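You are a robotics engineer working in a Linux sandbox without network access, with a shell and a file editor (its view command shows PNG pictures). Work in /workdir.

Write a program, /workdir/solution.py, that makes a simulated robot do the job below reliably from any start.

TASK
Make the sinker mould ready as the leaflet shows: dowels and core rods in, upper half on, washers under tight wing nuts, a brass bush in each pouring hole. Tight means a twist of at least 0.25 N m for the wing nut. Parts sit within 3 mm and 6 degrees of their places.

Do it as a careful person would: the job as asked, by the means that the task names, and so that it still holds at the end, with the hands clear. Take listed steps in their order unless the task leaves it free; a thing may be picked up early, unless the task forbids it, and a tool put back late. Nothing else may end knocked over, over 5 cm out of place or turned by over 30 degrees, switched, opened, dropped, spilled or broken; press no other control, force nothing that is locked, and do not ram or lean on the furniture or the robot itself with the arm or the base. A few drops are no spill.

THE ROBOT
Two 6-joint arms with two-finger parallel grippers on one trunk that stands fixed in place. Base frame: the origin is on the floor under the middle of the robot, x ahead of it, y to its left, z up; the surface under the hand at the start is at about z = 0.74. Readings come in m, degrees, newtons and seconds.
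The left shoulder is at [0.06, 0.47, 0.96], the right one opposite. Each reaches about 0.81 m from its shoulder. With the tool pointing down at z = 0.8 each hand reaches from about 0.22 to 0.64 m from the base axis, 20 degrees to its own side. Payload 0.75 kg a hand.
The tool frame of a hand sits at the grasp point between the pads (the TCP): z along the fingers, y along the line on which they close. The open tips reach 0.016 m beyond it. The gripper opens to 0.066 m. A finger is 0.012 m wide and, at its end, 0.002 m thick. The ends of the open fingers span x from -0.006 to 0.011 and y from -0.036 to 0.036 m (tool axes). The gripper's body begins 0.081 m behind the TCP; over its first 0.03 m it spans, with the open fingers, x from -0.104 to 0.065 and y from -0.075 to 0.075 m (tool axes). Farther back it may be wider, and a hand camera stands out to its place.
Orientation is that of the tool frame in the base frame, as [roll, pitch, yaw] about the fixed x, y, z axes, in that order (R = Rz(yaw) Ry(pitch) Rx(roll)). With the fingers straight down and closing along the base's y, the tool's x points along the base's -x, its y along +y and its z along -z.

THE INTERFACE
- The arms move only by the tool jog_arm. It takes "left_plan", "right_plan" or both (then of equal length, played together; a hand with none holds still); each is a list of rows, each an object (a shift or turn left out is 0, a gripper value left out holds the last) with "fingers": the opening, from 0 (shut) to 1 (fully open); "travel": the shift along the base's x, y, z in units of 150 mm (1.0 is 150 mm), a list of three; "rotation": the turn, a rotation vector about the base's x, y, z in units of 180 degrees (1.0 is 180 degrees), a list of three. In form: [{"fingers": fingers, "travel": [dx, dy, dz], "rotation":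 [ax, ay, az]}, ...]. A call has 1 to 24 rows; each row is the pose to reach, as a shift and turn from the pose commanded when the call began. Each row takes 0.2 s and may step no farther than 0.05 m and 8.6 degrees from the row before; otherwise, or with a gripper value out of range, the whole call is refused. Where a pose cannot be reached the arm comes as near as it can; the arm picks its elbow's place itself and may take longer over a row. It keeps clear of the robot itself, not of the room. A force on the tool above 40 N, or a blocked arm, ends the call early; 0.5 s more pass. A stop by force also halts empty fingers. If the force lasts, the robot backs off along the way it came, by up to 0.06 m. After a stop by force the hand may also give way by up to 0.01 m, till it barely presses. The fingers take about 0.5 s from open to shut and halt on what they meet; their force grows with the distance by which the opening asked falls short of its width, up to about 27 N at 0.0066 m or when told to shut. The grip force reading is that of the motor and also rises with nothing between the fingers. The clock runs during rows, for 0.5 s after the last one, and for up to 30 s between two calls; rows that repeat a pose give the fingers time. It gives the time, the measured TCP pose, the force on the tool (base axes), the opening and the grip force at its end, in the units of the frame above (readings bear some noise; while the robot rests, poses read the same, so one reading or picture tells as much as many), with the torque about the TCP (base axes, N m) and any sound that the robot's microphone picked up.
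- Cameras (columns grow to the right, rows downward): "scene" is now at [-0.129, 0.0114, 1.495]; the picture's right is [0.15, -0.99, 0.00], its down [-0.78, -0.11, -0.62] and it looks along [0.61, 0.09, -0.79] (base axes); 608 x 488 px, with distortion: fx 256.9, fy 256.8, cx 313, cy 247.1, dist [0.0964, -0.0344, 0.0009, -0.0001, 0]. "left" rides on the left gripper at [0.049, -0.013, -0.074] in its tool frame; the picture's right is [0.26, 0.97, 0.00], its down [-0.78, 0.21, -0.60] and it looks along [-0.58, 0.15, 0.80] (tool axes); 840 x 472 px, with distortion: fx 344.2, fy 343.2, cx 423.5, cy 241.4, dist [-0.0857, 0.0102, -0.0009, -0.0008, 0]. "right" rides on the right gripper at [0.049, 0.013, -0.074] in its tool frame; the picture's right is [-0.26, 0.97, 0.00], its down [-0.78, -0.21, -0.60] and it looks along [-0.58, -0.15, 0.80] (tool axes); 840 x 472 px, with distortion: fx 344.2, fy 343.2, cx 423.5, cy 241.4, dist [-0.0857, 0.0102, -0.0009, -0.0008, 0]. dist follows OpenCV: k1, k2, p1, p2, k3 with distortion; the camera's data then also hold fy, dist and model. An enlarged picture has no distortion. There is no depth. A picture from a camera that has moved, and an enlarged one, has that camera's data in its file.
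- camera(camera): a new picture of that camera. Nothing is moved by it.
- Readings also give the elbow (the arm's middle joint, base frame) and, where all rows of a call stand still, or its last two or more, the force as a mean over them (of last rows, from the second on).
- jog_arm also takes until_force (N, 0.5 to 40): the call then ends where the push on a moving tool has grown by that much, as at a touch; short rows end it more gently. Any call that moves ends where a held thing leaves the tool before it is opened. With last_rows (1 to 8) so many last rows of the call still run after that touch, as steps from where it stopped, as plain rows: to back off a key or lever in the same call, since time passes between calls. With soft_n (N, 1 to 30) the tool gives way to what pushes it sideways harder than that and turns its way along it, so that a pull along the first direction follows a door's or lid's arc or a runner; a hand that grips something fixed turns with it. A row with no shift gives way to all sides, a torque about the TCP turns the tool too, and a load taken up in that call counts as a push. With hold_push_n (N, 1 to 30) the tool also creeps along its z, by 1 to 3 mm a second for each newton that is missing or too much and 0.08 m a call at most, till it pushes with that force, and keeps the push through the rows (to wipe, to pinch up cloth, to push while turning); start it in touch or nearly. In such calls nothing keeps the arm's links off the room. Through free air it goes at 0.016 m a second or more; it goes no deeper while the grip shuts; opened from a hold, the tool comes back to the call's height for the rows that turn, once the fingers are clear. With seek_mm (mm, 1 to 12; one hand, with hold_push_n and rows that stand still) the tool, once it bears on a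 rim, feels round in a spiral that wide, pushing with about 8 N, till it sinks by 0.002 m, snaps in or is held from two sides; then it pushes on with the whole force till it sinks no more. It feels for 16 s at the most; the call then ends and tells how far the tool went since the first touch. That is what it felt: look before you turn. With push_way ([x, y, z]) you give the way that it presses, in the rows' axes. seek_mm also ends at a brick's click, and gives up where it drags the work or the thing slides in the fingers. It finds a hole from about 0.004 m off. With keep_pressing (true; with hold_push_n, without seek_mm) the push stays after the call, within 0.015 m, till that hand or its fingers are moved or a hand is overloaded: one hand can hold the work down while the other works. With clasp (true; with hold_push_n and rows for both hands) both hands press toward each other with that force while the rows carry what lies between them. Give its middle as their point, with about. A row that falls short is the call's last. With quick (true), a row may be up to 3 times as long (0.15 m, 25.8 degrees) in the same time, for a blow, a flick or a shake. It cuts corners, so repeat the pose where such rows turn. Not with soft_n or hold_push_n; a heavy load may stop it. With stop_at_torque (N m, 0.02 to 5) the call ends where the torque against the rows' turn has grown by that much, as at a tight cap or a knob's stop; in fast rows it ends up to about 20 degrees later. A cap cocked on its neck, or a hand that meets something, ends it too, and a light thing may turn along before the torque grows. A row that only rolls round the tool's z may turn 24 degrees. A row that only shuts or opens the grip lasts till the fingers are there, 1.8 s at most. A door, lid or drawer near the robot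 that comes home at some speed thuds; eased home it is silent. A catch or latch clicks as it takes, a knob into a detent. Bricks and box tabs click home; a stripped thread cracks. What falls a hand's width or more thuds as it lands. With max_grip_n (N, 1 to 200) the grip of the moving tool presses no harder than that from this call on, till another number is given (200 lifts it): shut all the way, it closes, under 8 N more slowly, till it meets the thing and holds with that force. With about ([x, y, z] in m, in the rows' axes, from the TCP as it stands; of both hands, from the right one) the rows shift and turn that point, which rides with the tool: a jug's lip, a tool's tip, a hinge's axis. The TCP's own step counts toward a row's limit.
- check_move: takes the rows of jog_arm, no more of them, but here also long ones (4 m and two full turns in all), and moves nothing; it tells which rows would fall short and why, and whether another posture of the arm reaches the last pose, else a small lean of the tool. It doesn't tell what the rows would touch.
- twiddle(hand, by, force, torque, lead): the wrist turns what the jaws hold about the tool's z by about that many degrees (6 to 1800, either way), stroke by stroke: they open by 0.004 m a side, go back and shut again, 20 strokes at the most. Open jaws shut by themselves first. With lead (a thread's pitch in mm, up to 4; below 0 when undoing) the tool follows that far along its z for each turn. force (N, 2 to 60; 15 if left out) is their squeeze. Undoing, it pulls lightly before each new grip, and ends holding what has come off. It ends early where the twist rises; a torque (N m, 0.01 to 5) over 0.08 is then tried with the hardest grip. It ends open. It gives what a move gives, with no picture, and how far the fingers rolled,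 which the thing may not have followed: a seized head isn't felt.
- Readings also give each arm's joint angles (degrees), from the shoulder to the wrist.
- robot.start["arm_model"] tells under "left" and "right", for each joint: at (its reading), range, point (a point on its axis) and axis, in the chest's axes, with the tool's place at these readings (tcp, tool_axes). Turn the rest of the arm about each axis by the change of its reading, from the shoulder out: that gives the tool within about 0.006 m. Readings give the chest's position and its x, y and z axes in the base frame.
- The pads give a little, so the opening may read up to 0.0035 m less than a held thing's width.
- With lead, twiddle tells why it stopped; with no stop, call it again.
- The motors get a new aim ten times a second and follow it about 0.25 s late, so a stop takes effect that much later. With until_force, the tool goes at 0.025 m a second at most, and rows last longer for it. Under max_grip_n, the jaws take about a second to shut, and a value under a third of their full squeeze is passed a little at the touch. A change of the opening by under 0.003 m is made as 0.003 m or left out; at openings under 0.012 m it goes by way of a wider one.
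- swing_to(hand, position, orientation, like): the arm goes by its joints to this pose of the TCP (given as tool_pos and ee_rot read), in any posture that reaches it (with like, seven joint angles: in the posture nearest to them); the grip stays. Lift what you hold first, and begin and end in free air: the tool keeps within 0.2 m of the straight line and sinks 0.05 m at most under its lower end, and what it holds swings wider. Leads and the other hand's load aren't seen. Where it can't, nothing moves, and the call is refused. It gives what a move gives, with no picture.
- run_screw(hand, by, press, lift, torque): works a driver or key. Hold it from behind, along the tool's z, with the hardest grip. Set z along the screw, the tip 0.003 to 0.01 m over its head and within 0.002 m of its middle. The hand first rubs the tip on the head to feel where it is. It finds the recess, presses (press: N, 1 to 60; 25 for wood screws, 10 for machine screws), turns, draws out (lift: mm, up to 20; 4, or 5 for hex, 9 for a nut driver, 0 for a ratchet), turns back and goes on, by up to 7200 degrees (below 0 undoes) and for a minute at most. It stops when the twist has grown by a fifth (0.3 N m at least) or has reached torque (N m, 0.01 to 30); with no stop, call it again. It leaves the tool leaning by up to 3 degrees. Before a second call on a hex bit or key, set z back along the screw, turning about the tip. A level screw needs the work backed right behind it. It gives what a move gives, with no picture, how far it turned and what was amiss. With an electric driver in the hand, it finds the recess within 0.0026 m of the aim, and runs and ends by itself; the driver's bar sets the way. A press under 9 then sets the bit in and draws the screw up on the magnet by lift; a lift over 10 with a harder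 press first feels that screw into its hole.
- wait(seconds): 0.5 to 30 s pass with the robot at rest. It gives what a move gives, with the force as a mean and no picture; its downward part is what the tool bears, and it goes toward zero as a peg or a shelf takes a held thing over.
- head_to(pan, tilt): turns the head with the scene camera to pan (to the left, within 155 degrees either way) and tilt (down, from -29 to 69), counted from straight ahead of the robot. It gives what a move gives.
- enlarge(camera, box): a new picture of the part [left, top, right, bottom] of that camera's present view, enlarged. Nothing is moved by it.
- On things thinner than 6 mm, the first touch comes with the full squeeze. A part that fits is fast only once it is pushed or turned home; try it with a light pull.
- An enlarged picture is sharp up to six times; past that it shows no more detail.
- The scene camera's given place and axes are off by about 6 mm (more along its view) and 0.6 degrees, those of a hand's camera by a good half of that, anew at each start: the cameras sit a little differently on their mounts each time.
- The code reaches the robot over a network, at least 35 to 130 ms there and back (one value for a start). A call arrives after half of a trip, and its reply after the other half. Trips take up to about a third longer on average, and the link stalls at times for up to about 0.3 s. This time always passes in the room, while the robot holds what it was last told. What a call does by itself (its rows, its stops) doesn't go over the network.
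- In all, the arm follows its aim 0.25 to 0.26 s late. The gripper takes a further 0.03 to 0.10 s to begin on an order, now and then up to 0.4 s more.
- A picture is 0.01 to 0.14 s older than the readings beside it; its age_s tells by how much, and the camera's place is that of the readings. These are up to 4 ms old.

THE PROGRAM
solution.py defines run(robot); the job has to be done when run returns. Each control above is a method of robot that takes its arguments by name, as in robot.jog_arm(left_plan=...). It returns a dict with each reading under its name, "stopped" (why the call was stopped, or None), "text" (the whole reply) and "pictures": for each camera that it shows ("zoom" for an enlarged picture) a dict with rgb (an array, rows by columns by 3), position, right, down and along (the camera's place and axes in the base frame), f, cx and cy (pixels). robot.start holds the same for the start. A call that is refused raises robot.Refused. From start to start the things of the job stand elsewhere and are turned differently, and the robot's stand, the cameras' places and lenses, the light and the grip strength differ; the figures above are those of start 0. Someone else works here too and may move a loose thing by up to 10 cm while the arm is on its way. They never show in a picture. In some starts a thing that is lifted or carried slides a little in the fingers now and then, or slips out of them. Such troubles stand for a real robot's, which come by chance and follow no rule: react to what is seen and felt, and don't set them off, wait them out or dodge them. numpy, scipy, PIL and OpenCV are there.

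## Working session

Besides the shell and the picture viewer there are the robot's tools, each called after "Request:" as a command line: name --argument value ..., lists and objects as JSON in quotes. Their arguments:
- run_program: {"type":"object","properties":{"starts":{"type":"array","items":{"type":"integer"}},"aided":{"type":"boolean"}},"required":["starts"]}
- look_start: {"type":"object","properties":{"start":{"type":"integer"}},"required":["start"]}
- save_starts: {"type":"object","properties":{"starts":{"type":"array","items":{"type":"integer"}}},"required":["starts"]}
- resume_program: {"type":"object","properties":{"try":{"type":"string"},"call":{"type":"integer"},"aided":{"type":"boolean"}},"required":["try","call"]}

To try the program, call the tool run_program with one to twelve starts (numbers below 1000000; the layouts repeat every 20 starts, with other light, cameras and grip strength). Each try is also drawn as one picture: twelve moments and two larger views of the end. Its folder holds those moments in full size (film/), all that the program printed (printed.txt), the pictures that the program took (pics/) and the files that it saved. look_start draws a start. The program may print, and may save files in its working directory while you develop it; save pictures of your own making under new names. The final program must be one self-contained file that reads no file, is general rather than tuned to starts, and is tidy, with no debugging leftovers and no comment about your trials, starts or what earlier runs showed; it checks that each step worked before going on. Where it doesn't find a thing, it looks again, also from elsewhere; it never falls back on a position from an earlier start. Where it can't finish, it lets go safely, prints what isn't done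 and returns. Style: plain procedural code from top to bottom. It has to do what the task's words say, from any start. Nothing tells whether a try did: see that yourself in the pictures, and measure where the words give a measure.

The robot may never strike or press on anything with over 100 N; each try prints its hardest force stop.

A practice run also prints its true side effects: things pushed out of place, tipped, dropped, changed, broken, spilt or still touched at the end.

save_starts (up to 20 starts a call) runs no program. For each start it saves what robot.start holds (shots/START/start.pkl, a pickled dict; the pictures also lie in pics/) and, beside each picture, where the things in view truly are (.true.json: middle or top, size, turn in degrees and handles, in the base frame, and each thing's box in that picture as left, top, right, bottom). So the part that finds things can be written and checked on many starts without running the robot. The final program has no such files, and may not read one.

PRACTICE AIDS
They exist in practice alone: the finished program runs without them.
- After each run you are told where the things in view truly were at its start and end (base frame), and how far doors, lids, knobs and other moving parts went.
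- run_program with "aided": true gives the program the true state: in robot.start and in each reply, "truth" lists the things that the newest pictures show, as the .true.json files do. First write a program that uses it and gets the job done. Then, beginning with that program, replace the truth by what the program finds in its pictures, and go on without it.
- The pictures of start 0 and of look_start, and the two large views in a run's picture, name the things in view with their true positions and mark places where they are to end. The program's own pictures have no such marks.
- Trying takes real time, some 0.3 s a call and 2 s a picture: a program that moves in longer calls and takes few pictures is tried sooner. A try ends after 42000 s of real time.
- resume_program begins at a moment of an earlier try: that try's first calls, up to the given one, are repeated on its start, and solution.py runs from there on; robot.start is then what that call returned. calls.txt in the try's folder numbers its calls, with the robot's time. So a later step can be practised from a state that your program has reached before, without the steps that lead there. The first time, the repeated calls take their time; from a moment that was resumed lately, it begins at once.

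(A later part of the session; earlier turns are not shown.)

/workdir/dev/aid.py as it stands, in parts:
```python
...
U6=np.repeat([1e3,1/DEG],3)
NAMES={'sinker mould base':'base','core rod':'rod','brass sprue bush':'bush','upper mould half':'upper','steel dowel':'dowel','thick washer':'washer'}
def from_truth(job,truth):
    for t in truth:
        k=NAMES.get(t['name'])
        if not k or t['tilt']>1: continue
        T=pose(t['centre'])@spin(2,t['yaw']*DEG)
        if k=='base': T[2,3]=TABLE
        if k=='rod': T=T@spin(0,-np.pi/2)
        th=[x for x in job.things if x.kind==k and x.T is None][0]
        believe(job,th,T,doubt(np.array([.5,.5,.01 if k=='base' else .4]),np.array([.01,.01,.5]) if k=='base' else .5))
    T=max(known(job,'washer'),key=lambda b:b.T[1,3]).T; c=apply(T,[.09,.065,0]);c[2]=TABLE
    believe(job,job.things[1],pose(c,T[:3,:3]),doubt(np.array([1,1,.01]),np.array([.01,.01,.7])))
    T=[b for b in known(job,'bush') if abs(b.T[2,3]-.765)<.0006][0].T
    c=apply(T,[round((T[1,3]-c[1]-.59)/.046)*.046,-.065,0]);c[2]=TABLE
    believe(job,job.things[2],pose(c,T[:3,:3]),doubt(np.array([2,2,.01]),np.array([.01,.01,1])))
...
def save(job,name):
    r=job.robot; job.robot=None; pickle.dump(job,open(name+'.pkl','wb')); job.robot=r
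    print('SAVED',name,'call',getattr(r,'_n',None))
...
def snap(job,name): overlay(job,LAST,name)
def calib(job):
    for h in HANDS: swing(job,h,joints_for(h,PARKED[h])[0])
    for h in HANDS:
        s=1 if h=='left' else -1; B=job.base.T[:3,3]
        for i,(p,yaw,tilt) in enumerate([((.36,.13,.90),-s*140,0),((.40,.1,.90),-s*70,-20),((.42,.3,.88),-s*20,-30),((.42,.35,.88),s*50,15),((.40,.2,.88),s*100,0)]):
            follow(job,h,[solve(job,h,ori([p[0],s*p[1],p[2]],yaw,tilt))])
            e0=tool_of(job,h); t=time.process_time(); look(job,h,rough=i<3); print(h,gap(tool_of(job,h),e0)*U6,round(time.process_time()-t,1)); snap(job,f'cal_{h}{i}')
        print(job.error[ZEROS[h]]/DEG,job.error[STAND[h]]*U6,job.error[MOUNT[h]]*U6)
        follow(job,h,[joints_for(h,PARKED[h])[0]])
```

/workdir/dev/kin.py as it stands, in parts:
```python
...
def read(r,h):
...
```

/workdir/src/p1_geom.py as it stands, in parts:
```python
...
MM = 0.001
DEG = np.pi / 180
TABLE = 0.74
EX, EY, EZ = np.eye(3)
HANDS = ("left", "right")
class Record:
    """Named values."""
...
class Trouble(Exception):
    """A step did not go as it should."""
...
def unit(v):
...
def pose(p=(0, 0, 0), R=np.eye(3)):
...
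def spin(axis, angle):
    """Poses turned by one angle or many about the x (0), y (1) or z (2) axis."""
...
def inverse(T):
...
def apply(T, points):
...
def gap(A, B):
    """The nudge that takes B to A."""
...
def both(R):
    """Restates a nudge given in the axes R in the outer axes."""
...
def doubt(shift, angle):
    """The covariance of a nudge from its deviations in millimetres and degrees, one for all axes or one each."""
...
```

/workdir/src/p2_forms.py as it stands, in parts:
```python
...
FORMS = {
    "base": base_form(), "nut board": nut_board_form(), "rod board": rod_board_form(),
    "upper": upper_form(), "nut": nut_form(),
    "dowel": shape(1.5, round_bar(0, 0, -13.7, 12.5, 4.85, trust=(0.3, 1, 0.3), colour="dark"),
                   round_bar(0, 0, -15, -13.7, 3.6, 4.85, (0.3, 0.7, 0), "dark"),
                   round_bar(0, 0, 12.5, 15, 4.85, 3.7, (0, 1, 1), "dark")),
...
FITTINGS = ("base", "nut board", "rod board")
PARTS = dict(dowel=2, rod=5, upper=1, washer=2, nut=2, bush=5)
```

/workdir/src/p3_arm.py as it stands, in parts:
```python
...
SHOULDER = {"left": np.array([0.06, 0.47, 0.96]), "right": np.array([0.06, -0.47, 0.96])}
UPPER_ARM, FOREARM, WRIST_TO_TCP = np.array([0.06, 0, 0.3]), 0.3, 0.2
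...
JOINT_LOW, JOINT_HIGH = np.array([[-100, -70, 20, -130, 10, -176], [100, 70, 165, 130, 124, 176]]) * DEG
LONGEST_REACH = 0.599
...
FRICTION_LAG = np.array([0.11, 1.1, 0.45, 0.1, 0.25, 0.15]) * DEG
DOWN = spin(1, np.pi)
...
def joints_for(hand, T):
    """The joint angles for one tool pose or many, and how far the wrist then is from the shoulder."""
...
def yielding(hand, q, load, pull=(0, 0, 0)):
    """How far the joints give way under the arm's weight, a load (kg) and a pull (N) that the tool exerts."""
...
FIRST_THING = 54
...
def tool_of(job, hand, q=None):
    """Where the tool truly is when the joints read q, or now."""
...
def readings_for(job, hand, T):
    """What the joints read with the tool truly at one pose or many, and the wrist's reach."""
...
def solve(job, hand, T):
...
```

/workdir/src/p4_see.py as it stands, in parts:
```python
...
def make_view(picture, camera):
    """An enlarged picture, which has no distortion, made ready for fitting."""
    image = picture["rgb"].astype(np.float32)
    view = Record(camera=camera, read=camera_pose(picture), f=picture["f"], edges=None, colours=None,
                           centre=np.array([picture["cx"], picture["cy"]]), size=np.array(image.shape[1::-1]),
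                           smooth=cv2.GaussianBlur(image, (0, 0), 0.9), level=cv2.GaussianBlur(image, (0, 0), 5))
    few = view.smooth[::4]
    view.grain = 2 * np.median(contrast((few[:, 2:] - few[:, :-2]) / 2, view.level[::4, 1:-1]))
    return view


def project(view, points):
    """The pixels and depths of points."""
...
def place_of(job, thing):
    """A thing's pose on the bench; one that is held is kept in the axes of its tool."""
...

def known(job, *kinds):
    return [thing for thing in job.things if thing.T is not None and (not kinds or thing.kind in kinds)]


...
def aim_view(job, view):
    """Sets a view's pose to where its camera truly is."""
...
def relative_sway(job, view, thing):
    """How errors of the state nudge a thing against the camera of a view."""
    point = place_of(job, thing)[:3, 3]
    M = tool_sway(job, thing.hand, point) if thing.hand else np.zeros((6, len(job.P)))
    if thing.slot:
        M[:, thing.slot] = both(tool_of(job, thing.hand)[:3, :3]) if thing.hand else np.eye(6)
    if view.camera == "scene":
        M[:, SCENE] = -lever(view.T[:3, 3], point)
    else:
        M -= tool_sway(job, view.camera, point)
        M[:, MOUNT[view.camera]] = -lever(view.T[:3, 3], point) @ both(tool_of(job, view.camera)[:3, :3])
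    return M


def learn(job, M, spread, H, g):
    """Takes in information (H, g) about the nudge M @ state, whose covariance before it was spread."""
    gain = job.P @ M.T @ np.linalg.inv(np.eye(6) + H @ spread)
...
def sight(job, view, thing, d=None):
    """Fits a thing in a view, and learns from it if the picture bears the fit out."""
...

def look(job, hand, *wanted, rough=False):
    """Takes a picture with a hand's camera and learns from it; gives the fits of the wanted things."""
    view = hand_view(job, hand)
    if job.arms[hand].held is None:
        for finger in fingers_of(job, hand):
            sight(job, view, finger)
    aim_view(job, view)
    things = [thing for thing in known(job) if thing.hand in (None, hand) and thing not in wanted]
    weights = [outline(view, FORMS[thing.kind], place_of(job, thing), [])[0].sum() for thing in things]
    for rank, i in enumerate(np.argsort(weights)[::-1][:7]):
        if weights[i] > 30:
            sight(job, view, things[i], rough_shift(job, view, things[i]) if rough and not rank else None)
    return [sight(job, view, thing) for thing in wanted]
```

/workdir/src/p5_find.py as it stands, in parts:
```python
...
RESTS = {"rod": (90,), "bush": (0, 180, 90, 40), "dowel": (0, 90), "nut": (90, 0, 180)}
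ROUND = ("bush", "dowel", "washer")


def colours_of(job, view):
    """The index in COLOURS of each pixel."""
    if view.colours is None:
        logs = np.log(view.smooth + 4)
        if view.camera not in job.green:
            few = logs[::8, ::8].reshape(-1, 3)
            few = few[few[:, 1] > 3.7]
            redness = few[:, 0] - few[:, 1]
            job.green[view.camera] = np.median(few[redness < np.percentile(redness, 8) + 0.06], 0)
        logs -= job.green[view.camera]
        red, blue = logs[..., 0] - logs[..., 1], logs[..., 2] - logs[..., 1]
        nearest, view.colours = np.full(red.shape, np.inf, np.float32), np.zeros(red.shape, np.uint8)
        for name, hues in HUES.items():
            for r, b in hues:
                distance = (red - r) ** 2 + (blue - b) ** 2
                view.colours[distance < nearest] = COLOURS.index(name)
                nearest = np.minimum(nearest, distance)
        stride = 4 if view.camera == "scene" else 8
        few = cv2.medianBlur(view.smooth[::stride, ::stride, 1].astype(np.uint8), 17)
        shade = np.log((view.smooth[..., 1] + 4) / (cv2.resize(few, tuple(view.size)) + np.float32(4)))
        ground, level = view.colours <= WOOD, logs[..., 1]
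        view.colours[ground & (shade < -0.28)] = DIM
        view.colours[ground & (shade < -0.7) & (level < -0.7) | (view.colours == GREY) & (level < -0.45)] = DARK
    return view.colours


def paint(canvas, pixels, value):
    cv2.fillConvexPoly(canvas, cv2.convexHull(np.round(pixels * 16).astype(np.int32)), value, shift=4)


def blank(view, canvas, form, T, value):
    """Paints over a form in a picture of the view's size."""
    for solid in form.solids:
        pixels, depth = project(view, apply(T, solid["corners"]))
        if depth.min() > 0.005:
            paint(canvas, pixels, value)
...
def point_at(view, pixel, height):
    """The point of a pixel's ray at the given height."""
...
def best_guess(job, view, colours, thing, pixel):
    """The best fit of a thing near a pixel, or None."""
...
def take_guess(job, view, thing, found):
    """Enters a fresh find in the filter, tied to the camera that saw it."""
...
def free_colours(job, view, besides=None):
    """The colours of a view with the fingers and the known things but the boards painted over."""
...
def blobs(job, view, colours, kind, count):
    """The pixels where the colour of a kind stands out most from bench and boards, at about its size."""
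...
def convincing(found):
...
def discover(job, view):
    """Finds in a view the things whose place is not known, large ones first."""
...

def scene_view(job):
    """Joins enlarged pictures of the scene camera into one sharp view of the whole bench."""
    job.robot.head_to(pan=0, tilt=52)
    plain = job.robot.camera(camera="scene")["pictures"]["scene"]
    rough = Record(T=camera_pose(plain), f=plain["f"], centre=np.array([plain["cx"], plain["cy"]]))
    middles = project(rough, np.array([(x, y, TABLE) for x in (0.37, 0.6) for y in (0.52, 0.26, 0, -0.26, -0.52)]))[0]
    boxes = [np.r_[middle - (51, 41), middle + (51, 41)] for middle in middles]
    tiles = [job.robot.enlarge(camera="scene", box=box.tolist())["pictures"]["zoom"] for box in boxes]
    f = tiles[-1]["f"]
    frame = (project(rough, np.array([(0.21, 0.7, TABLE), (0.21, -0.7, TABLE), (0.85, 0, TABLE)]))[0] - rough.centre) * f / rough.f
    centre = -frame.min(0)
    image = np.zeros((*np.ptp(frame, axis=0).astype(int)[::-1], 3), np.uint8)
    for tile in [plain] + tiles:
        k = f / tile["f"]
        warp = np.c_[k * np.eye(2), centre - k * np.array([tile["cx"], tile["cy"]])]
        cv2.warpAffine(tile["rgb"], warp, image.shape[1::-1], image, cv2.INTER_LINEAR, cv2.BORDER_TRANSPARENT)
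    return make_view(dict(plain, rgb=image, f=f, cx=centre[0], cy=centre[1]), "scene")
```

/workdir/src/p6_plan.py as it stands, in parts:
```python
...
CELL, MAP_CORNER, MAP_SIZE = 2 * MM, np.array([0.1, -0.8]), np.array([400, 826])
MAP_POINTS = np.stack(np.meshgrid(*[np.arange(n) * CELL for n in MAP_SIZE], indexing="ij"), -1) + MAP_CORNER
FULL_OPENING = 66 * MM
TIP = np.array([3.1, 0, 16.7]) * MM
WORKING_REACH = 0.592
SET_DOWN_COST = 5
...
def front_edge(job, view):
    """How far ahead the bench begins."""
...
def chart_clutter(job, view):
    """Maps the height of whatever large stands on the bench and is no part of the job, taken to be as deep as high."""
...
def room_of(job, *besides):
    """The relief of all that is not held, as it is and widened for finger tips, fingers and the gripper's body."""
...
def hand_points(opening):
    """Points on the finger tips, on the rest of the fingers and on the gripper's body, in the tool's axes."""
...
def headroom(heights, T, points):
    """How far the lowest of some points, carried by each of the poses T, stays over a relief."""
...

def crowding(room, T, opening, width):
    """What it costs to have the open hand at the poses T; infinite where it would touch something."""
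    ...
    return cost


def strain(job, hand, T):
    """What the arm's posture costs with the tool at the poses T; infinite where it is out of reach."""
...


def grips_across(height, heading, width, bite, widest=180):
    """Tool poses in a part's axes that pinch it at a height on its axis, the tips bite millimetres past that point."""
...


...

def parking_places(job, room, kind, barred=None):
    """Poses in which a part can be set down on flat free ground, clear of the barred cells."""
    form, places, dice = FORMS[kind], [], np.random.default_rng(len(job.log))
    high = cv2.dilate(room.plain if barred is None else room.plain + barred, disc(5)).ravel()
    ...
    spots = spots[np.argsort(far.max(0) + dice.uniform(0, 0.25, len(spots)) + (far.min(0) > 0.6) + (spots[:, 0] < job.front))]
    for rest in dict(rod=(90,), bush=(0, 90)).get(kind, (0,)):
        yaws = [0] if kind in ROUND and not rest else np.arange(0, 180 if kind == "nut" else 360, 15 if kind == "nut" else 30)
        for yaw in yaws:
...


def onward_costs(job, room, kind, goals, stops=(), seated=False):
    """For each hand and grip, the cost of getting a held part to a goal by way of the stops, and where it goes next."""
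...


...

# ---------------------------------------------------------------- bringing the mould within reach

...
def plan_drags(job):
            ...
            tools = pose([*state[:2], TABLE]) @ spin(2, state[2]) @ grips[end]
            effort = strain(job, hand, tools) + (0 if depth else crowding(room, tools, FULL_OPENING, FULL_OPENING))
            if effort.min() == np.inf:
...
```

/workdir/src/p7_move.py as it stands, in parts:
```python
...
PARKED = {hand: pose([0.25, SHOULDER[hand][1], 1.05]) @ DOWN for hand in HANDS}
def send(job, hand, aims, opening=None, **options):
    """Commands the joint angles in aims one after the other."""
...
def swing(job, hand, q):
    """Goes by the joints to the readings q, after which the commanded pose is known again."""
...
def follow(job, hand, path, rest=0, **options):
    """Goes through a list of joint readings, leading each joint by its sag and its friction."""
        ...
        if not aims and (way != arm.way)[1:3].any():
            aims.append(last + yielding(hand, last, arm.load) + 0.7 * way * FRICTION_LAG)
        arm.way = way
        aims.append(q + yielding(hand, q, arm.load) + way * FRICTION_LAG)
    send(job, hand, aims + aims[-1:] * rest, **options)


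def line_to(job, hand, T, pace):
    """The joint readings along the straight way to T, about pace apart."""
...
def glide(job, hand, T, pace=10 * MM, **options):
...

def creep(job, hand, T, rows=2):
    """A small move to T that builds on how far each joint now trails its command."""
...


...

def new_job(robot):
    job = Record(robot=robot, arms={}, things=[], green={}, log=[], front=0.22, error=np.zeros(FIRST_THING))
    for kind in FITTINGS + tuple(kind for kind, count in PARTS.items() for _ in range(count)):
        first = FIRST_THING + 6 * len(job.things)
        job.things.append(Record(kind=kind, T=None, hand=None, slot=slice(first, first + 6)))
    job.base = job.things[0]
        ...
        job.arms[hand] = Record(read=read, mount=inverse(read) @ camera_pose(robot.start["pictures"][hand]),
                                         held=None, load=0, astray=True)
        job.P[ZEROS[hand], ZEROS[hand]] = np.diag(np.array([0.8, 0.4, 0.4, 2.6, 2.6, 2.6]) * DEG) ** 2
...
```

```bash
cd /workdir; python3 - <<'E'
s=open('src/p6_plan.py').read()
a=s.index("def crowding"); b=s.index("def strain")
s=s[:a]+'''def tip_room(heights, T, width, play):
    """How far the finger tips stay over a relief while they shut on a part from play beyond its width."""
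    return headroom(heights, T, np.vstack([hand_points(width + play)[0], hand_points(width)[0]]))


def crowding(room, T, width):
    """What it costs to grip something of this width at the poses T; infinite where the hand has no room."""
    _, fingers, body = hand_points(width + PLAYS[0])
    space = headroom(room.body, T, body) / MM
    cost = np.where(space < 3, np.inf, np.maximum(12 - space, 0) / 4.5)
    free = np.flatnonzero(cost < np.inf)
    T = T[free]
    edge = np.vstack([hand_points(width + play)[0][:12] for play in (0, PLAYS[-1])])
    space = headroom(room.fingers, T, fingers) / MM
    cost[free] += np.where((space < -2) | (headroom(room.plain.ravel(), T, edge) < -3 * MM), np.inf, np.maximum(3 - space, 0))
    for heights, play, weight in ((room.tips, PLAYS[-1], 4), (room.tips, PLAYS[0], 1.5), (room.body, PLAYS[0], 0.4)):
        cost[free] += weight * np.clip((MM - tip_room(heights, T, width, play)) / (6 * MM), 0, 1)
    return cost


'''+s[b:]
a=s.index("def grips_across"); b=s.index("def parking_places")
s=s[:a]+'''def grips_across(height, heading, width, bite, widest=180, seating=180):
    """Tool poses in a part's axes that pinch it at a height on its axis, the tips bite millimetres past that point.

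    The tool leans from the axis by up to widest degrees, and by up to seating degrees to put the part in its seat.
    """
    return [Record(T=pose(height * MM * EZ) @ spin(2, heading * DEG) @ spin(1, lean * DEG) @ DOWN @ pose(bite * MM * EZ - TIP),
                   width=width * MM, seats=abs(lean) <= seating) for lean in range(-widest, widest + (widest < 180), 5)]


def grips_along(height, width, bite, headings=(0,)):
    """Tool poses that pinch a part by its ends, which serves to get it out of a corner."""
    return [Record(T=pose(height * MM * EZ) @ spin(2, heading * DEG) @ spin(0, side * DEG) @ DOWN @ pose(bite * MM * EZ - TIP),
                   width=width * MM, seats=False) for heading in headings for side in (-90, 90)]


GRIPS = {"dowel": grips_across(9, 0, 9.7, 1.5) + grips_along(0, 30, 2.5),
         "rod": grips_across(-27, 0, 12.2, 2.5) + grips_across(-4, 0, 3.6, 2, seating=-1)[::2],
         "bush": grips_across(4, 0, 21.6, 2.5) + grips_along(0, 22.2, 3),
         "washer": grips_across(0, 0, 21.8, 0.7, 35),
         "upper": grips_across(2.5, 0, 52, 1.5, 30) + grips_across(2.5, 180, 52, 1.5, 30),
         "nut": (grips_across(-5.3, 0, 15.3, 1.5, 35, seating=0) + grips_across(4.5, 90, 38.4, 3, seating=-1)
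                 + grips_along(-5.3, 9.4, 4, range(-30, 31, 10)))}
# The turns about its axis that leave a part as it was.
ALIKE = {kind: spin(2, np.arange(0, 360, step) * DEG)
         for kind, step in dict(dowel=10, bush=10, washer=10, rod=90, nut=180, upper=360).items()}
# A rod or a nut that lies rolled a little may be pinched askew.
ASKEW = dict(ALIKE, **{kind: (ALIKE[kind][:, None] @ spin(2, np.array([0, -10, 10, -20, 20]) * DEG)).reshape(-1, 4, 4)
                       for kind in ("rod", "nut")})


def grip_costs(job, room, places, turns, grips):
    """For each place of a part, each hand and each grip: the cost at the best of some turns, and that turn."""
    parts = np.array(places)[:, None] @ turns
    costs = np.full((len(places), 2, len(grips), len(turns)), np.inf)
    for g, grip in enumerate(grips):
        upward = parts[:, :, 2, :3] @ grip.T[:3, :3]
        place, turned = np.nonzero((upward[..., 2] < -np.cos(58 * DEG)) & (np.abs(upward[..., 1]) < np.sin(24 * DEG)))
        T = parts[place, turned] @ grip.T
        cost = np.array([strain(job, hand, T) for hand in HANDS])
        some = np.flatnonzero(cost.min(0) < np.inf)
        if len(some):
            cost[:, some] += crowding(room, T[some], grip.width)
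        costs[place, :, g, turned] = cost.T
    return costs.min(-1), costs.argmin(-1)


'''+s[b:]
s=s.replace("    form, places, dice = FORMS[kind], [], np.random.default_rng(len(job.log))","    form, places, dice = FORMS[kind], [], job.dice")
s=s.replace("    for rest in dict(rod=(90,), bush=(0, 90)).get(kind, (0,)):\n        yaws = [0] if kind in ROUND and not rest else np.arange(0, 180 if kind == \"nut\" else 360, 15 if kind == \"nut\" else 30)",
"    for rest in dict(rod=(90,), upper=(0,), washer=(0,)).get(kind, (0, 90)):\n        yaws = [0] if kind in ROUND and not rest else np.arange(0, 360, 30)")
a=s.index("def onward_costs"); b=s.index("# ---------------------------------------------------------------- bringing")
s=s[:a]+'''def plan_route(job, kind, seats, barred=None):
    """The places on the way of a part, what is left to do from each, and what each grip costs from then on.

    Without seats, the way ends at any parking place.
    """
    room = room_of(job)
    places = seats + parking_places(job, room, kind, barred)
    if not places:
        raise Trouble(f"no free place for a {kind}")
    costs = grip_costs(job, room, places, ALIKE[kind], GRIPS[kind])[0]
    costs[:len(seats), :, [not grip.seats for grip in GRIPS[kind]]] = np.inf
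    left = np.where(np.arange(len(places)) < (len(seats) or len(places)), 0, np.inf)
    for _ in range(5):
        onward = (costs + left[:, None, None]).min(0)
        left = np.minimum(left, (costs + onward).min((1, 2)) + SET_DOWN_COST)
    return Record(places=places, seats=len(seats), left=left, onward=onward)


def best_move(job, thing, route):
    """The hand and grip with which a part is best picked up for a route."""
    costs, turns = grip_costs(job, room_of(job, thing), [thing.T], ASKEW[thing.kind], GRIPS[thing.kind])
    total = costs[0] + route.onward
    at = np.unravel_index(total.argmin(), total.shape)
    return Record(thing=thing, cost=total[at], hand=HANDS[at[0]], grip=GRIPS[thing.kind][at[1]],
                  turn=ASKEW[thing.kind][turns[0][at]])


def best_place(job, move, route):
    """Where on its route a part is best put, as it now sits in the hand: the place's index and the part's turn."""
    held = Record(T=inverse(move.thing.T), width=move.grip.width)
    costs, turns = grip_costs(job, room_of(job), route.places, ALIKE[move.thing.kind], [held])
    side = HANDS.index(move.hand)
    total = costs[:, side, 0] + route.left
    total[:route.seats] += 0 if move.grip.seats else np.inf
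    if total.min() == np.inf:
        raise Trouble(f"no way to put the {move.thing.kind} down")
    return total.argmin(), ALIKE[move.thing.kind][turns[total.argmin(), side, 0]]


'''+s[b:]
s=s.replace("crowding(room, tools, FULL_OPENING, FULL_OPENING)","crowding(room, tools, FULL_OPENING - PLAYS[-1])")
s=s.replace("FULL_OPENING = 66 * MM\n","FULL_OPENING = 66 * MM\nPLAYS = np.array([10, 7, 4.5]) * MM\n")
open('src/p6_plan.py','w').write(s)

s=open('src/p7_move.py').read()
a=s.index("def creep"); b=s.index("def new_job")
s=s[:a]+'''def settle(job, hand, T, pace=10 * MM):
    """Goes straight to T through free air, and learns by how much each joint falls short there."""
    arm, path = job.arms[hand], line_to(job, hand, T, pace)
    follow(job, hand, path, rest=1)
    arm.bias = np.clip(arm.bias + 0.5 * (path[-1] - arm.q), -DEG, DEG)


def set_jaws(job, hand, opening):
    send(job, hand, [job.arms[hand].aim], min(opening, FULL_OPENING))


def lifted(job, hand, T, height):
    """T raised along the fingers' faces, and drawn toward the shoulder as far as the reach demands."""
    T = pose(height * unit(EZ - T[2, 1] * T[:3, 1])) @ T
    excess = readings_for(job, hand, T)[1] - LONGEST_REACH + 2 * MM
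    return pose(max(excess, 0) * unit(SHOULDER[hand] - apply(T, -WRIST_TO_TCP * EZ))) @ T


def route_to(job, hand, q):
    """Joint readings that lead to q, over whatever stands in the way."""
    arm, heights = job.arms[hand], room_of(job).body
    points = np.vstack(hand_points(FULL_OPENING) + hand_points(0)[:1])
    if arm.held:
        points = np.vstack([points, apply(arm.held.T, FORMS[arm.held.kind].point[::5])])
    ends, routes = [tool_of(job, hand), tool_of(job, hand, q)], []
    for floor in TABLE + np.array([0, 0.07, 0.1, 0.13, 0.17, 0.22, 0.3]):
        rises = [max(0, floor - apply(T, points)[:, 2].min()) for T in ends]
        corners = [readings_for(job, hand, lifted(job, hand, T, rise))[0] for T, rise in zip(ends, rises)]
        corners = [arm.q] + [np.clip(corner, JOINT_LOW, JOINT_HIGH) for corner in corners] + [q]
        poses = np.array([tool_of(job, hand, a + (b - a) * share) for a, b, count in zip(corners, corners[1:], (4, 30, 4))
                          for share in np.linspace(0, 1, count)])
        space, wanted = headroom(heights, poses, points), 0.022
        for T, there in zip(ends, space[[0, -1]]):
            away = np.linalg.norm((poses - T)[:, :2] @ np.array([[0.05, 0], [0, 0.05], [0, 0], [1, 1]]), axis=1).max(-1)
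            wanted = np.minimum(wanted, there - 3 * MM + 0.5 * away)
        routes.append((min(0, (space - wanted).min()), corners[1:]))
        if routes[-1][0] == 0:
            break
    return max(routes, key=lambda way: way[0])[1]


def regain(job, hand):
    """After a stop, lifts the hand and gives it a known command again."""
    arm = job.arms[hand]
    if arm.astray:
        arm.aim, arm.way, arm.bias = arm.q, np.zeros(6), np.zeros(6)
        T = tool_of(job, hand)
        glide(job, hand, lifted(job, hand, T, np.clip(TABLE + 0.2 - T[2, 3], 0.001, 0.09)))
        swing(job, hand, arm.q)


def go(job, hand, q, opening=None):
    regain(job, hand)
    arm, path = job.arms[hand], []
    for corner in route_to(job, hand, q):
        if np.abs(corner - (path[-1] if path else arm.q)).max() > 0.3 * DEG:
            path.append(corner)
    arm.bias, arm.parked = np.zeros(6), False
    follow(job, hand, path or [q], rest=1, opening=opening)


def park(job, hand):
    if not job.arms[hand].parked:
        go(job, hand, joints_for(hand, PARKED[hand])[0])
        job.arms[hand].parked = True


def travel(job, hand, T, opening=None):
    """Takes a hand to a pose in free air, with the other one out of the way."""
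    q = solve(job, hand, T)
    park(job, HANDS[1 - HANDS.index(hand)])
    go(job, hand, q, opening)


'''+s[b:]
s=s.replace("aims.append(last + yielding(hand, last, arm.load) + 0.7 * way * FRICTION_LAG)","aims.append(last + yielding(hand, last, arm.load) + 0.7 * way * FRICTION_LAG + arm.bias)")
s=s.replace("aims.append(q + yielding(hand, q, arm.load) + way * FRICTION_LAG)","aims.append(q + yielding(hand, q, arm.load) + way * FRICTION_LAG + arm.bias)")
s=s.replace("green={}, log=[], front=0.22, error=np.zeros(FIRST_THING))","green={}, front=0.22, error=np.zeros(FIRST_THING),\n                 clutter=np.full(MAP_SIZE, TABLE, np.float32), dice=np.random.default_rng(0))")
s=s.replace("Record(kind=kind, T=None, hand=None, slot=","Record(kind=kind, T=None, hand=None, seat=None, sure=False, slot=")
s=s.replace("                                         held=None, load=0, astray=True)","                                held=None, load=0, astray=True, parked=False)")
open('src/p7_move.py','w').write(s)

s=open('src/p4_see.py').read()
s=s.replace('''@ both(tool_of(job, view.camera)[:3, :3])
    return M
''','''@ both(tool_of(job, view.camera)[:3, :3])
    if thing.kind in ROUND:
        axis = place_of(job, thing)[:3, 2]
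        M[3:] -= np.outer(axis, axis @ M[3:])
    return M
''')
s=s.replace('''def known(job, *kinds):''','''def shake(job, thing, shift, angle):
    """Allows for a thing having moved by some millimetres and degrees; what is heavy stays flat on the bench."""
    flat = np.array([1, 1, 0, 0, 0, 1]) if thing.kind in FITTINGS else 1
    job.P[thing.slot, thing.slot] += doubt(shift, angle) * flat


def known(job, *kinds):''')
s=s.replace("    things = [thing for thing in known(job) if thing.hand in (None, hand) and thing not in wanted]","    things = [thing for thing in known(job, *FITTINGS, \"upper\") if not thing.hand and thing not in wanted]")
s=s.replace("enumerate(np.argsort(weights)[::-1][:7])","enumerate(np.argsort(weights)[::-1])")
s=s.replace('''    """Takes a picture with a hand's camera and learns from it; gives the fits of the wanted things."""''','''    """Takes a picture with a hand's camera, learns from the large things in it and gives the view."""''')
s=s.replace("def look(job, hand, *wanted, rough=False):","def look(job, hand, besides=None, rough=False):").replace("thing not in wanted]","thing is not besides]")
s=s.replace("    return [sight(job, view, thing) for thing in wanted]\n",'''    return view


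def follow_up(job, view, thing, *doubts):
    """Finds a thing again that may have moved by the first of some doubts (mm, degrees) or, failing that, the next."""
    for shift, angle in doubts:
        shake(job, thing, shift, angle)
        found = sight(job, view, thing)
        if found and found.good:
            return found
    return None
''')
s=s.replace("                           centre=np.array([picture","                  centre=np.array([picture").replace("                           smooth=cv2","                  smooth=cv2")
open('src/p4_see.py','w').write(s)

s=open('src/p5_find.py').read()
s=s.replace('ROUND = ("bush", "dowel", "washer")\n','')
s=s.replace('''def scene_view(job):''','''def identify(job, view, thing):
    """Settles from a close view how a part lies at or near its believed place; tells whether it is there."""
    aim_view(job, view)
    colours, place = free_colours(job, view, thing), thing.T[:3, 3]
    pixels = [project(view, place)[0]] + blobs(job, view, colours, thing.kind, 2)
    fits = [best_guess(job, view, colours, thing, pixel) for pixel in pixels
            if np.linalg.norm(point_at(view, pixel, place[2]) - place) < 0.06]
    fits = [found for found in fits if found and convincing(found)]
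    if fits:
        take_guess(job, view, thing, max(fits, key=lambda found: found.worth - 3 * np.linalg.norm(found.T[:3, 3] - place)))
    return bool(fits)


def scene_view(job):''')
open('src/p5_find.py','w').write(s)
s=open('src/p2_forms.py').read()
s=s.replace('PARTS = dict(','ROUND = ("bush", "dowel", "washer")\nPARTS = dict(')
open('src/p2_forms.py','w').write(s)

s=open('src/p7_move.py').read()
a=s.index("def new_job"); nj=s[a:]; open('src/p7_move.py','w').write(s[:a].rstrip()+'\n')
open('src/p9_job.py','w').write('''

# ---------------------------------------------------------------- the job

'''+nj+'''

def calibrate(job):
    """Shows each hand's camera the bench from several sides, which tells how the arm differs from its readings."""
    for hand, side in zip(HANDS, (1, -1)):
        for i, (x, y, yaw, lean) in enumerate(((0.36, 0.13, -140, 0), (0.4, 0.1, -70, -20), (0.42, 0.3, -20, -30),
                                               (0.42, 0.35, 50, 15), (0.4, 0.2, 100, 0))):
            travel(job, hand, pose([x, side * y, TABLE + 0.16]) @ spin(2, side * yaw * DEG) @ spin(1, lean * DEG) @ DOWN)
            look(job, hand, rough=i < 3)


def view_from_above(job, point, distance=0.075):
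    """Takes the hand that has the easiest way there over a point, and gives its view."""
    poses = np.array([pose(point) @ spin(2, yaw * DEG) @ spin(1, lean * DEG) @ DOWN @ pose(-distance * EZ)
                      for yaw in range(0, 360, 15) for lean in range(-30, 41, 10)])
    cost = np.array([strain(job, hand, poses) + 0.5 * np.abs(readings_for(job, hand, poses)[0] - job.arms[hand].q).max(1)
                     for hand in HANDS]) + 3 * crowding(room_of(job), poses, FULL_OPENING)
    if cost.min() == np.inf:
        raise Trouble("no hand gets there to look")
    side, best = np.unravel_index(cost.argmin(), cost.shape)
    travel(job, HANDS[side], poses[best], FULL_OPENING)
    return look(job, HANDS[side])


def inspect(job, thing):
    thing.sure = identify(job, view_from_above(job, thing.T[:3, 3]), thing)
    if thing.sure:
        sight(job, job.scene, thing)
''')
E
cat > dev/e6.py <<'E'
def run(robot):
    job=new_job(robot)
    for h in HANDS: swing(job,h,joints_for(h,PARKED[h])[0]); job.arms[h].parked=True; job.arms[h].bias=np.zeros(6)
    v=job.scene=scene_view(job); job.front=front_edge(job,v); discover(job,v); chart_clutter(job,v)
    calibrate(job); chart_clutter(job,v); save(job,'cal')
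    for i,th in enumerate(sorted(known(job,*PARTS),key=lambda t:t.T[1,3])):
        T0=th.T; t=time.process_time()
        try: inspect(job,th)
        except Trouble as e: print(th.kind,e); continue
        print(i,th.kind,th.sure,th.T[:3,3]*1e3,th.T[2,:3],gap(th.T,T0)*U6,round(time.process_time()-t,1)); snap(job,f'i{i}')
    save(job,'insp')
E
python3 - <<'E'
s=open('/workdir/dev/aid.py').read()
s=s.replace("    r=job.robot; job.robot=None; pickle.dump(job,open(name+'.pkl','wb')); job.robot=r","    r,v=job.robot,job.scene; job.robot=job.scene=None; pickle.dump(job,open(name+'.pkl','wb')); job.robot,job.scene=r,v")
s=s[:s.index("def calib(job)")]
a=s.index("def from_truth"); b=s.index("def ori"); s=s[:a]+s[b:]
open('/workdir/dev/aid.py','w').write(s)
E
bash dev/mk.sh e6
```

```text
(no output)
```

Request:
run_program --starts '[41,58,56,51]' --aided true

```text
start 41: the program ran to its end; ended at 57 s after 35 calls; force stops 0; side effects: none; picture: runs/017_start41/film.png
truly, at the start (base frame, m): sinker mould base middle [0.5, 0.012, 0.77], turned -12.0 degrees; core rod middle [0.503, 0.426, 0.758], turned -115.0 degrees; brass sprue bush middle [0.575, 0.473, 0.751], turned 2.0 degrees; core rod middle [0.676, 0.424, 0.751], turned -55.0 degrees; brass sprue bush middle [0.478, 0.357, 0.763], turned 145.0 degrees; core rod middle [0.494, 0.315, 0.758], turned -90.0 degrees; brass sprue bush middle [0.605, 0.315, 0.765], turned -90.0 degrees; core rod middle [0.494, 0.269, 0.758], turned -90.0 degrees; brass sprue bush middle [0.408, 0.445, 0.751], turned -88.0 degrees; core rod middle [0.423, 0.209, 0.746], turned -5.0 degrees; brass sprue bush middle [0.585, 0.163, 0.751], turned -179.0 degrees; upper mould half middle [0.562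, -0.24, 0.76], turned -80.0 degrees; steel dowel middle [0.678, -0.318, 0.755], turned 129.0 degrees; thick washer middle [0.418, -0.174, 0.761], turned -80.0 degrees; steel dowel middle [0.461, -0.227, 0.767], turned -68.0 degrees; thick washer middle [0.428, -0.233, 0.761], turned -80.0 degrees
truly, at the end (base frame, m): sinker mould base middle [0.5, 0.012, 0.77], turned -12.0 degrees; core rod middle [0.503, 0.426, 0.758], turned -115.0 degrees; brass sprue bush middle [0.575, 0.473, 0.751], turned 2.0 degrees; core rod middle [0.676, 0.424, 0.751], turned -55.0 degrees; brass sprue bush middle [0.478, 0.357, 0.763], turned 145.0 degrees; core rod middle [0.494, 0.315, 0.758], turned -90.0 degrees; brass sprue bush middle [0.605, 0.315, 0.765], turned -90.0 degrees; core rod middle [0.494, 0.269, 0.758], turned -90.0 degrees; brass sprue bush middle [0.408, 0.445, 0.751], turned -88.0 degrees; core rod middle [0.423, 0.209, 0.746], turned -5.0 degrees; brass sprue bush middle [0.585, 0.163, 0.751], turned -179.0 degrees; upper mould half middle [0.562, -0.24, 0.76], turned -80.0 degrees; steel dowel middle [0.678, -0.318, 0.755], turned 129.0 degrees; thick washer middle [0.418, -0.174, 0.761], turned -80.0 degrees; steel dowel middle [0.461, -0.227, 0.767], turned -68.0 degrees; thick washer middle [0.428, -0.233, 0.761], turned -80.0 degrees

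start 58: the program ran to its end; ended at 61 s after 35 calls; force stops 0; side effects: none; picture: runs/017_start58/film.png
truly, at the start (base frame, m): sinker mould base middle [0.439, -0.023, 0.77], turned -143.0 degrees; core rod middle [0.482, 0.113, 0.746], turned 105.0 degrees; brass sprue bush middle [0.37, 0.341, 0.763], turned 0.0 degrees; core rod middle [0.466, 0.416, 0.758], turned -24.0 degrees; brass sprue bush middle [0.42, 0.177, 0.763], turned -153.0 degrees; core rod middle [0.394, 0.265, 0.758], turned -90.0 degrees; brass sprue bush middle [0.505, 0.265, 0.765], turned -90.0 degrees; core rod middle [0.394, 0.219, 0.758], turned -90.0 degrees; brass sprue bush middle [0.372, 0.388, 0.763], turned 174.0 degrees; core rod middle [0.315, 0.208, 0.746], turned 175.0 degrees; brass sprue bush middle [0.472, 0.182, 0.763], turned -68.0 degrees; upper mould half middle [0.307, -0.422, 0.755], turned -83.0 degrees; steel dowel middle [0.493, -0.352, 0.767], turned -12.0 degrees; thick washer middle [0.375, -0.235, 0.761], turned -90.0 degrees; steel dowel middle [0.463, -0.352, 0.767], turned 167.0 degrees; thick washer middle [0.375, -0.295, 0.761], turned -90.0 degrees
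truly, at the end (base frame, m): sinker mould base middle [0.439, -0.023, 0.77], turned -143.0 degrees; core rod middle [0.482, 0.113, 0.746], turned 105.0 degrees; brass sprue bush middle [0.37, 0.341, 0.763], turned 0.0 degrees; core rod middle [0.466, 0.416, 0.758], turned -24.0 degrees; brass sprue bush middle [0.42, 0.177, 0.763], turned -153.0 degrees; core rod middle [0.394, 0.265, 0.758], turned -90.0 degrees; brass sprue bush middle [0.505, 0.265, 0.765], turned -90.0 degrees; core rod middle [0.394, 0.219, 0.758], turned -90.0 degrees; brass sprue bush middle [0.372, 0.388, 0.763], turned 174.0 degrees; core rod middle [0.315, 0.208, 0.746], turned 175.0 degrees; brass sprue bush middle [0.472, 0.182, 0.763], turned -68.0 degrees; upper mould half middle [0.307, -0.422, 0.755], turned -83.0 degrees; steel dowel middle [0.493, -0.352, 0.767], turned -12.0 degrees; thick washer middle [0.375, -0.235, 0.761], turned -90.0 degrees; steel dowel middle [0.463, -0.352, 0.767], turned 167.0 degrees; thick washer middle [0.375, -0.295, 0.761], turned -90.0 degrees

start 56: the program ran to its end; ended at 60 s after 35 calls; force stops 0; side effects: none; picture: runs/017_start56/film.png
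truly, at the start (base frame, m): sinker mould base middle [0.531, 0.017, 0.77], turned -68.0 degrees; core rod middle [0.67, 0.426, 0.746], turned -104.0 degrees; brass sprue bush middle [0.458, 0.407, 0.763], turned 138.0 degrees; core rod middle [0.536, 0.472, 0.746], turned -9.0 degrees; brass sprue bush middle [0.419, 0.346, 0.752], turned 168.0 degrees; core rod middle [0.494, 0.315, 0.758], turned -90.0 degrees; brass sprue bush middle [0.605, 0.315, 0.765], turned -90.0 degrees; core rod middle [0.494, 0.269, 0.758], turned -90.0 degrees; brass sprue bush middle [0.416, 0.242, 0.751], turned 11.0 degrees; core rod middle [0.531, 0.22, 0.758], turned -96.0 degrees; brass sprue bush middle [0.605, 0.223, 0.765], turned -90.0 degrees; upper mould half middle [0.609, -0.284, 0.76], turned -90.0 degrees; steel dowel middle [0.417, -0.293, 0.745], turned 91.0 degrees; thick washer middle [0.479, -0.193, 0.761], turned -90.0 degrees; steel dowel middle [0.471, -0.379, 0.767], turned -124.0 degrees; thick washer middle [0.479, -0.253, 0.761], turned -90.0 degrees
truly, at the end (base frame, m): sinker mould base middle [0.531, 0.017, 0.77], turned -68.0 degrees; core rod middle [0.67, 0.426, 0.746], turned -104.0 degrees; brass sprue bush middle [0.458, 0.407, 0.763], turned 138.0 degrees; core rod middle [0.536, 0.472, 0.746], turned -9.0 degrees; brass sprue bush middle [0.419, 0.346, 0.752], turned 168.0 degrees; core rod middle [0.494, 0.315, 0.758], turned -90.0 degrees; brass sprue bush middle [0.605, 0.315, 0.765], turned -90.0 degrees; core rod middle [0.494, 0.269, 0.758], turned -90.0 degrees; brass sprue bush middle [0.416, 0.242, 0.751], turned 11.0 degrees; core rod middle [0.531, 0.22, 0.758], turned -96.0 degrees; brass sprue bush middle [0.605, 0.223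, 0.765], turned -90.0 degrees; upper mould half middle [0.609, -0.284, 0.76], turned -90.0 degrees; steel dowel middle [0.417, -0.293, 0.745], turned 91.0 degrees; thick washer middle [0.479, -0.193, 0.761], turned -90.0 degrees; thick washer middle [0.479, -0.253, 0.761], turned -90.0 degrees; wing nut middle [0.532, -0.361, 0.76], turned 9.0 degrees

start 51: the program ran to its end; ended at 61 s after 35 calls; force stops 0; side effects: none; picture: runs/017_start51/film.png
truly, at the start (base frame, m): sinker mould base middle [0.527, -0.035, 0.77], turned -88.0 degrees; core rod middle [0.408, 0.397, 0.758], turned -46.0 degrees; brass sprue bush middle [0.591, 0.378, 0.763], turned 5.0 degrees; core rod middle [0.445, 0.327, 0.758], turned -93.0 degrees; brass sprue bush middle [0.522, 0.438, 0.751], turned -14.0 degrees; core rod middle [0.444, 0.265, 0.758], turned -90.0 degrees; brass sprue bush middle [0.555, 0.265, 0.765], turned -90.0 degrees; core rod middle [0.444, 0.219, 0.758], turned -90.0 degrees; brass sprue bush middle [0.517, 0.209, 0.763], turned 95.0 degrees; core rod middle [0.353, 0.125, 0.751], turned 122.0 degrees; brass sprue bush middle [0.562, 0.126, 0.754], turned 158.0 degrees; upper mould half middle [0.555, -0.325, 0.76], turned -90.0 degrees; steel dowel middle [0.437, -0.358, 0.767], turned -168.0 degrees; thick washer middle [0.425, -0.235, 0.761], turned -90.0 degrees; steel dowel middle [0.497, -0.272, 0.767], turned -49.0 degrees; thick washer middle [0.425, -0.295, 0.761], turned -90.0 degrees
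truly, at the end (base frame, m): sinker mould base middle [0.527, -0.035, 0.77], turned -88.0 degrees; core rod middle [0.408, 0.397, 0.758], turned -46.0 degrees; brass sprue bush middle [0.591, 0.378, 0.763], turned 5.0 degrees; core rod middle [0.445, 0.327, 0.758], turned -93.0 degrees; brass sprue bush middle [0.522, 0.438, 0.751], turned -14.0 degrees; core rod middle [0.444, 0.265, 0.758], turned -90.0 degrees; brass sprue bush middle [0.555, 0.265, 0.765], turned -90.0 degrees; core rod middle [0.444, 0.219, 0.758], turned -90.0 degrees; brass sprue bush middle [0.517, 0.209, 0.763], turned 95.0 degrees; core rod middle [0.353, 0.125, 0.751], turned 122.0 degrees; brass sprue bush middle [0.562, 0.126, 0.754], turned 158.0 degrees; upper mould half middle [0.555, -0.325, 0.76], turned -90.0 degrees; steel dowel middle [0.437, -0.358, 0.767], turned -168.0 degrees; thick washer middle [0.425, -0.235, 0.761], turned -90.0 degrees; steel dowel middle [0.497, -0.272, 0.767], turned -49.0 degrees; thick washer middle [0.425, -0.295, 0.761], turned -90.0 degrees
```

```bash
cd /workdir; tail -n 5 runs/017_start*/out.txt
```

```text
==> runs/017_start41/out.txt <==
                                          ~~~~^^^^^^^^^^^
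  File "solution.py", line 1485, in save
    r,v=job.robot,job.scene; job.robot=job.scene=None; pickle.dump(job,open(name+'.pkl','wb')); job.robot,job.scene=r,v
                                                       ~~~~~~~~~~~^^^^^^^^^^^^^^^^^^^^^^^^^^^^
_pickle.PicklingError: Can't pickle <class '<run_path>.Record'>: import of module '<run_path>' failed

==> runs/017_start51/out.txt <==
                                          ~~~~^^^^^^^^^^^
  File "solution.py", line 1485, in save
    r,v=job.robot,job.scene; job.robot=job.scene=None; pickle.dump(job,open(name+'.pkl','wb')); job.robot,job.scene=r,v
                                                       ~~~~~~~~~~~^^^^^^^^^^^^^^^^^^^^^^^^^^^^
_pickle.PicklingError: Can't pickle <class '<run_path>.Record'>: import of module '<run_path>' failed

==> runs/017_start56/out.txt <==
                                          ~~~~^^^^^^^^^^^
  File "solution.py", line 1485, in save
    r,v=job.robot,job.scene; job.robot=job.scene=None; pickle.dump(job,open(name+'.pkl','wb')); job.robot,job.scene=r,v
                                                       ~~~~~~~~~~~^^^^^^^^^^^^^^^^^^^^^^^^^^^^
_pickle.PicklingError: Can't pickle <class '<run_path>.Record'>: import of module '<run_path>' failed

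==> runs/017_start58/out.txt <==
                                          ~~~~^^^^^^^^^^^
  File "solution.py", line 1485, in save
    r,v=job.robot,job.scene; job.robot=job.scene=None; pickle.dump(job,open(name+'.pkl','wb')); job.robot,job.scene=r,v
                                                       ~~~~~~~~~~~^^^^^^^^^^^^^^^^^^^^^^^^^^^^
_pickle.PicklingError: Can't pickle <class '<run_path>.Record'>: import of module '<run_path>' failed
```

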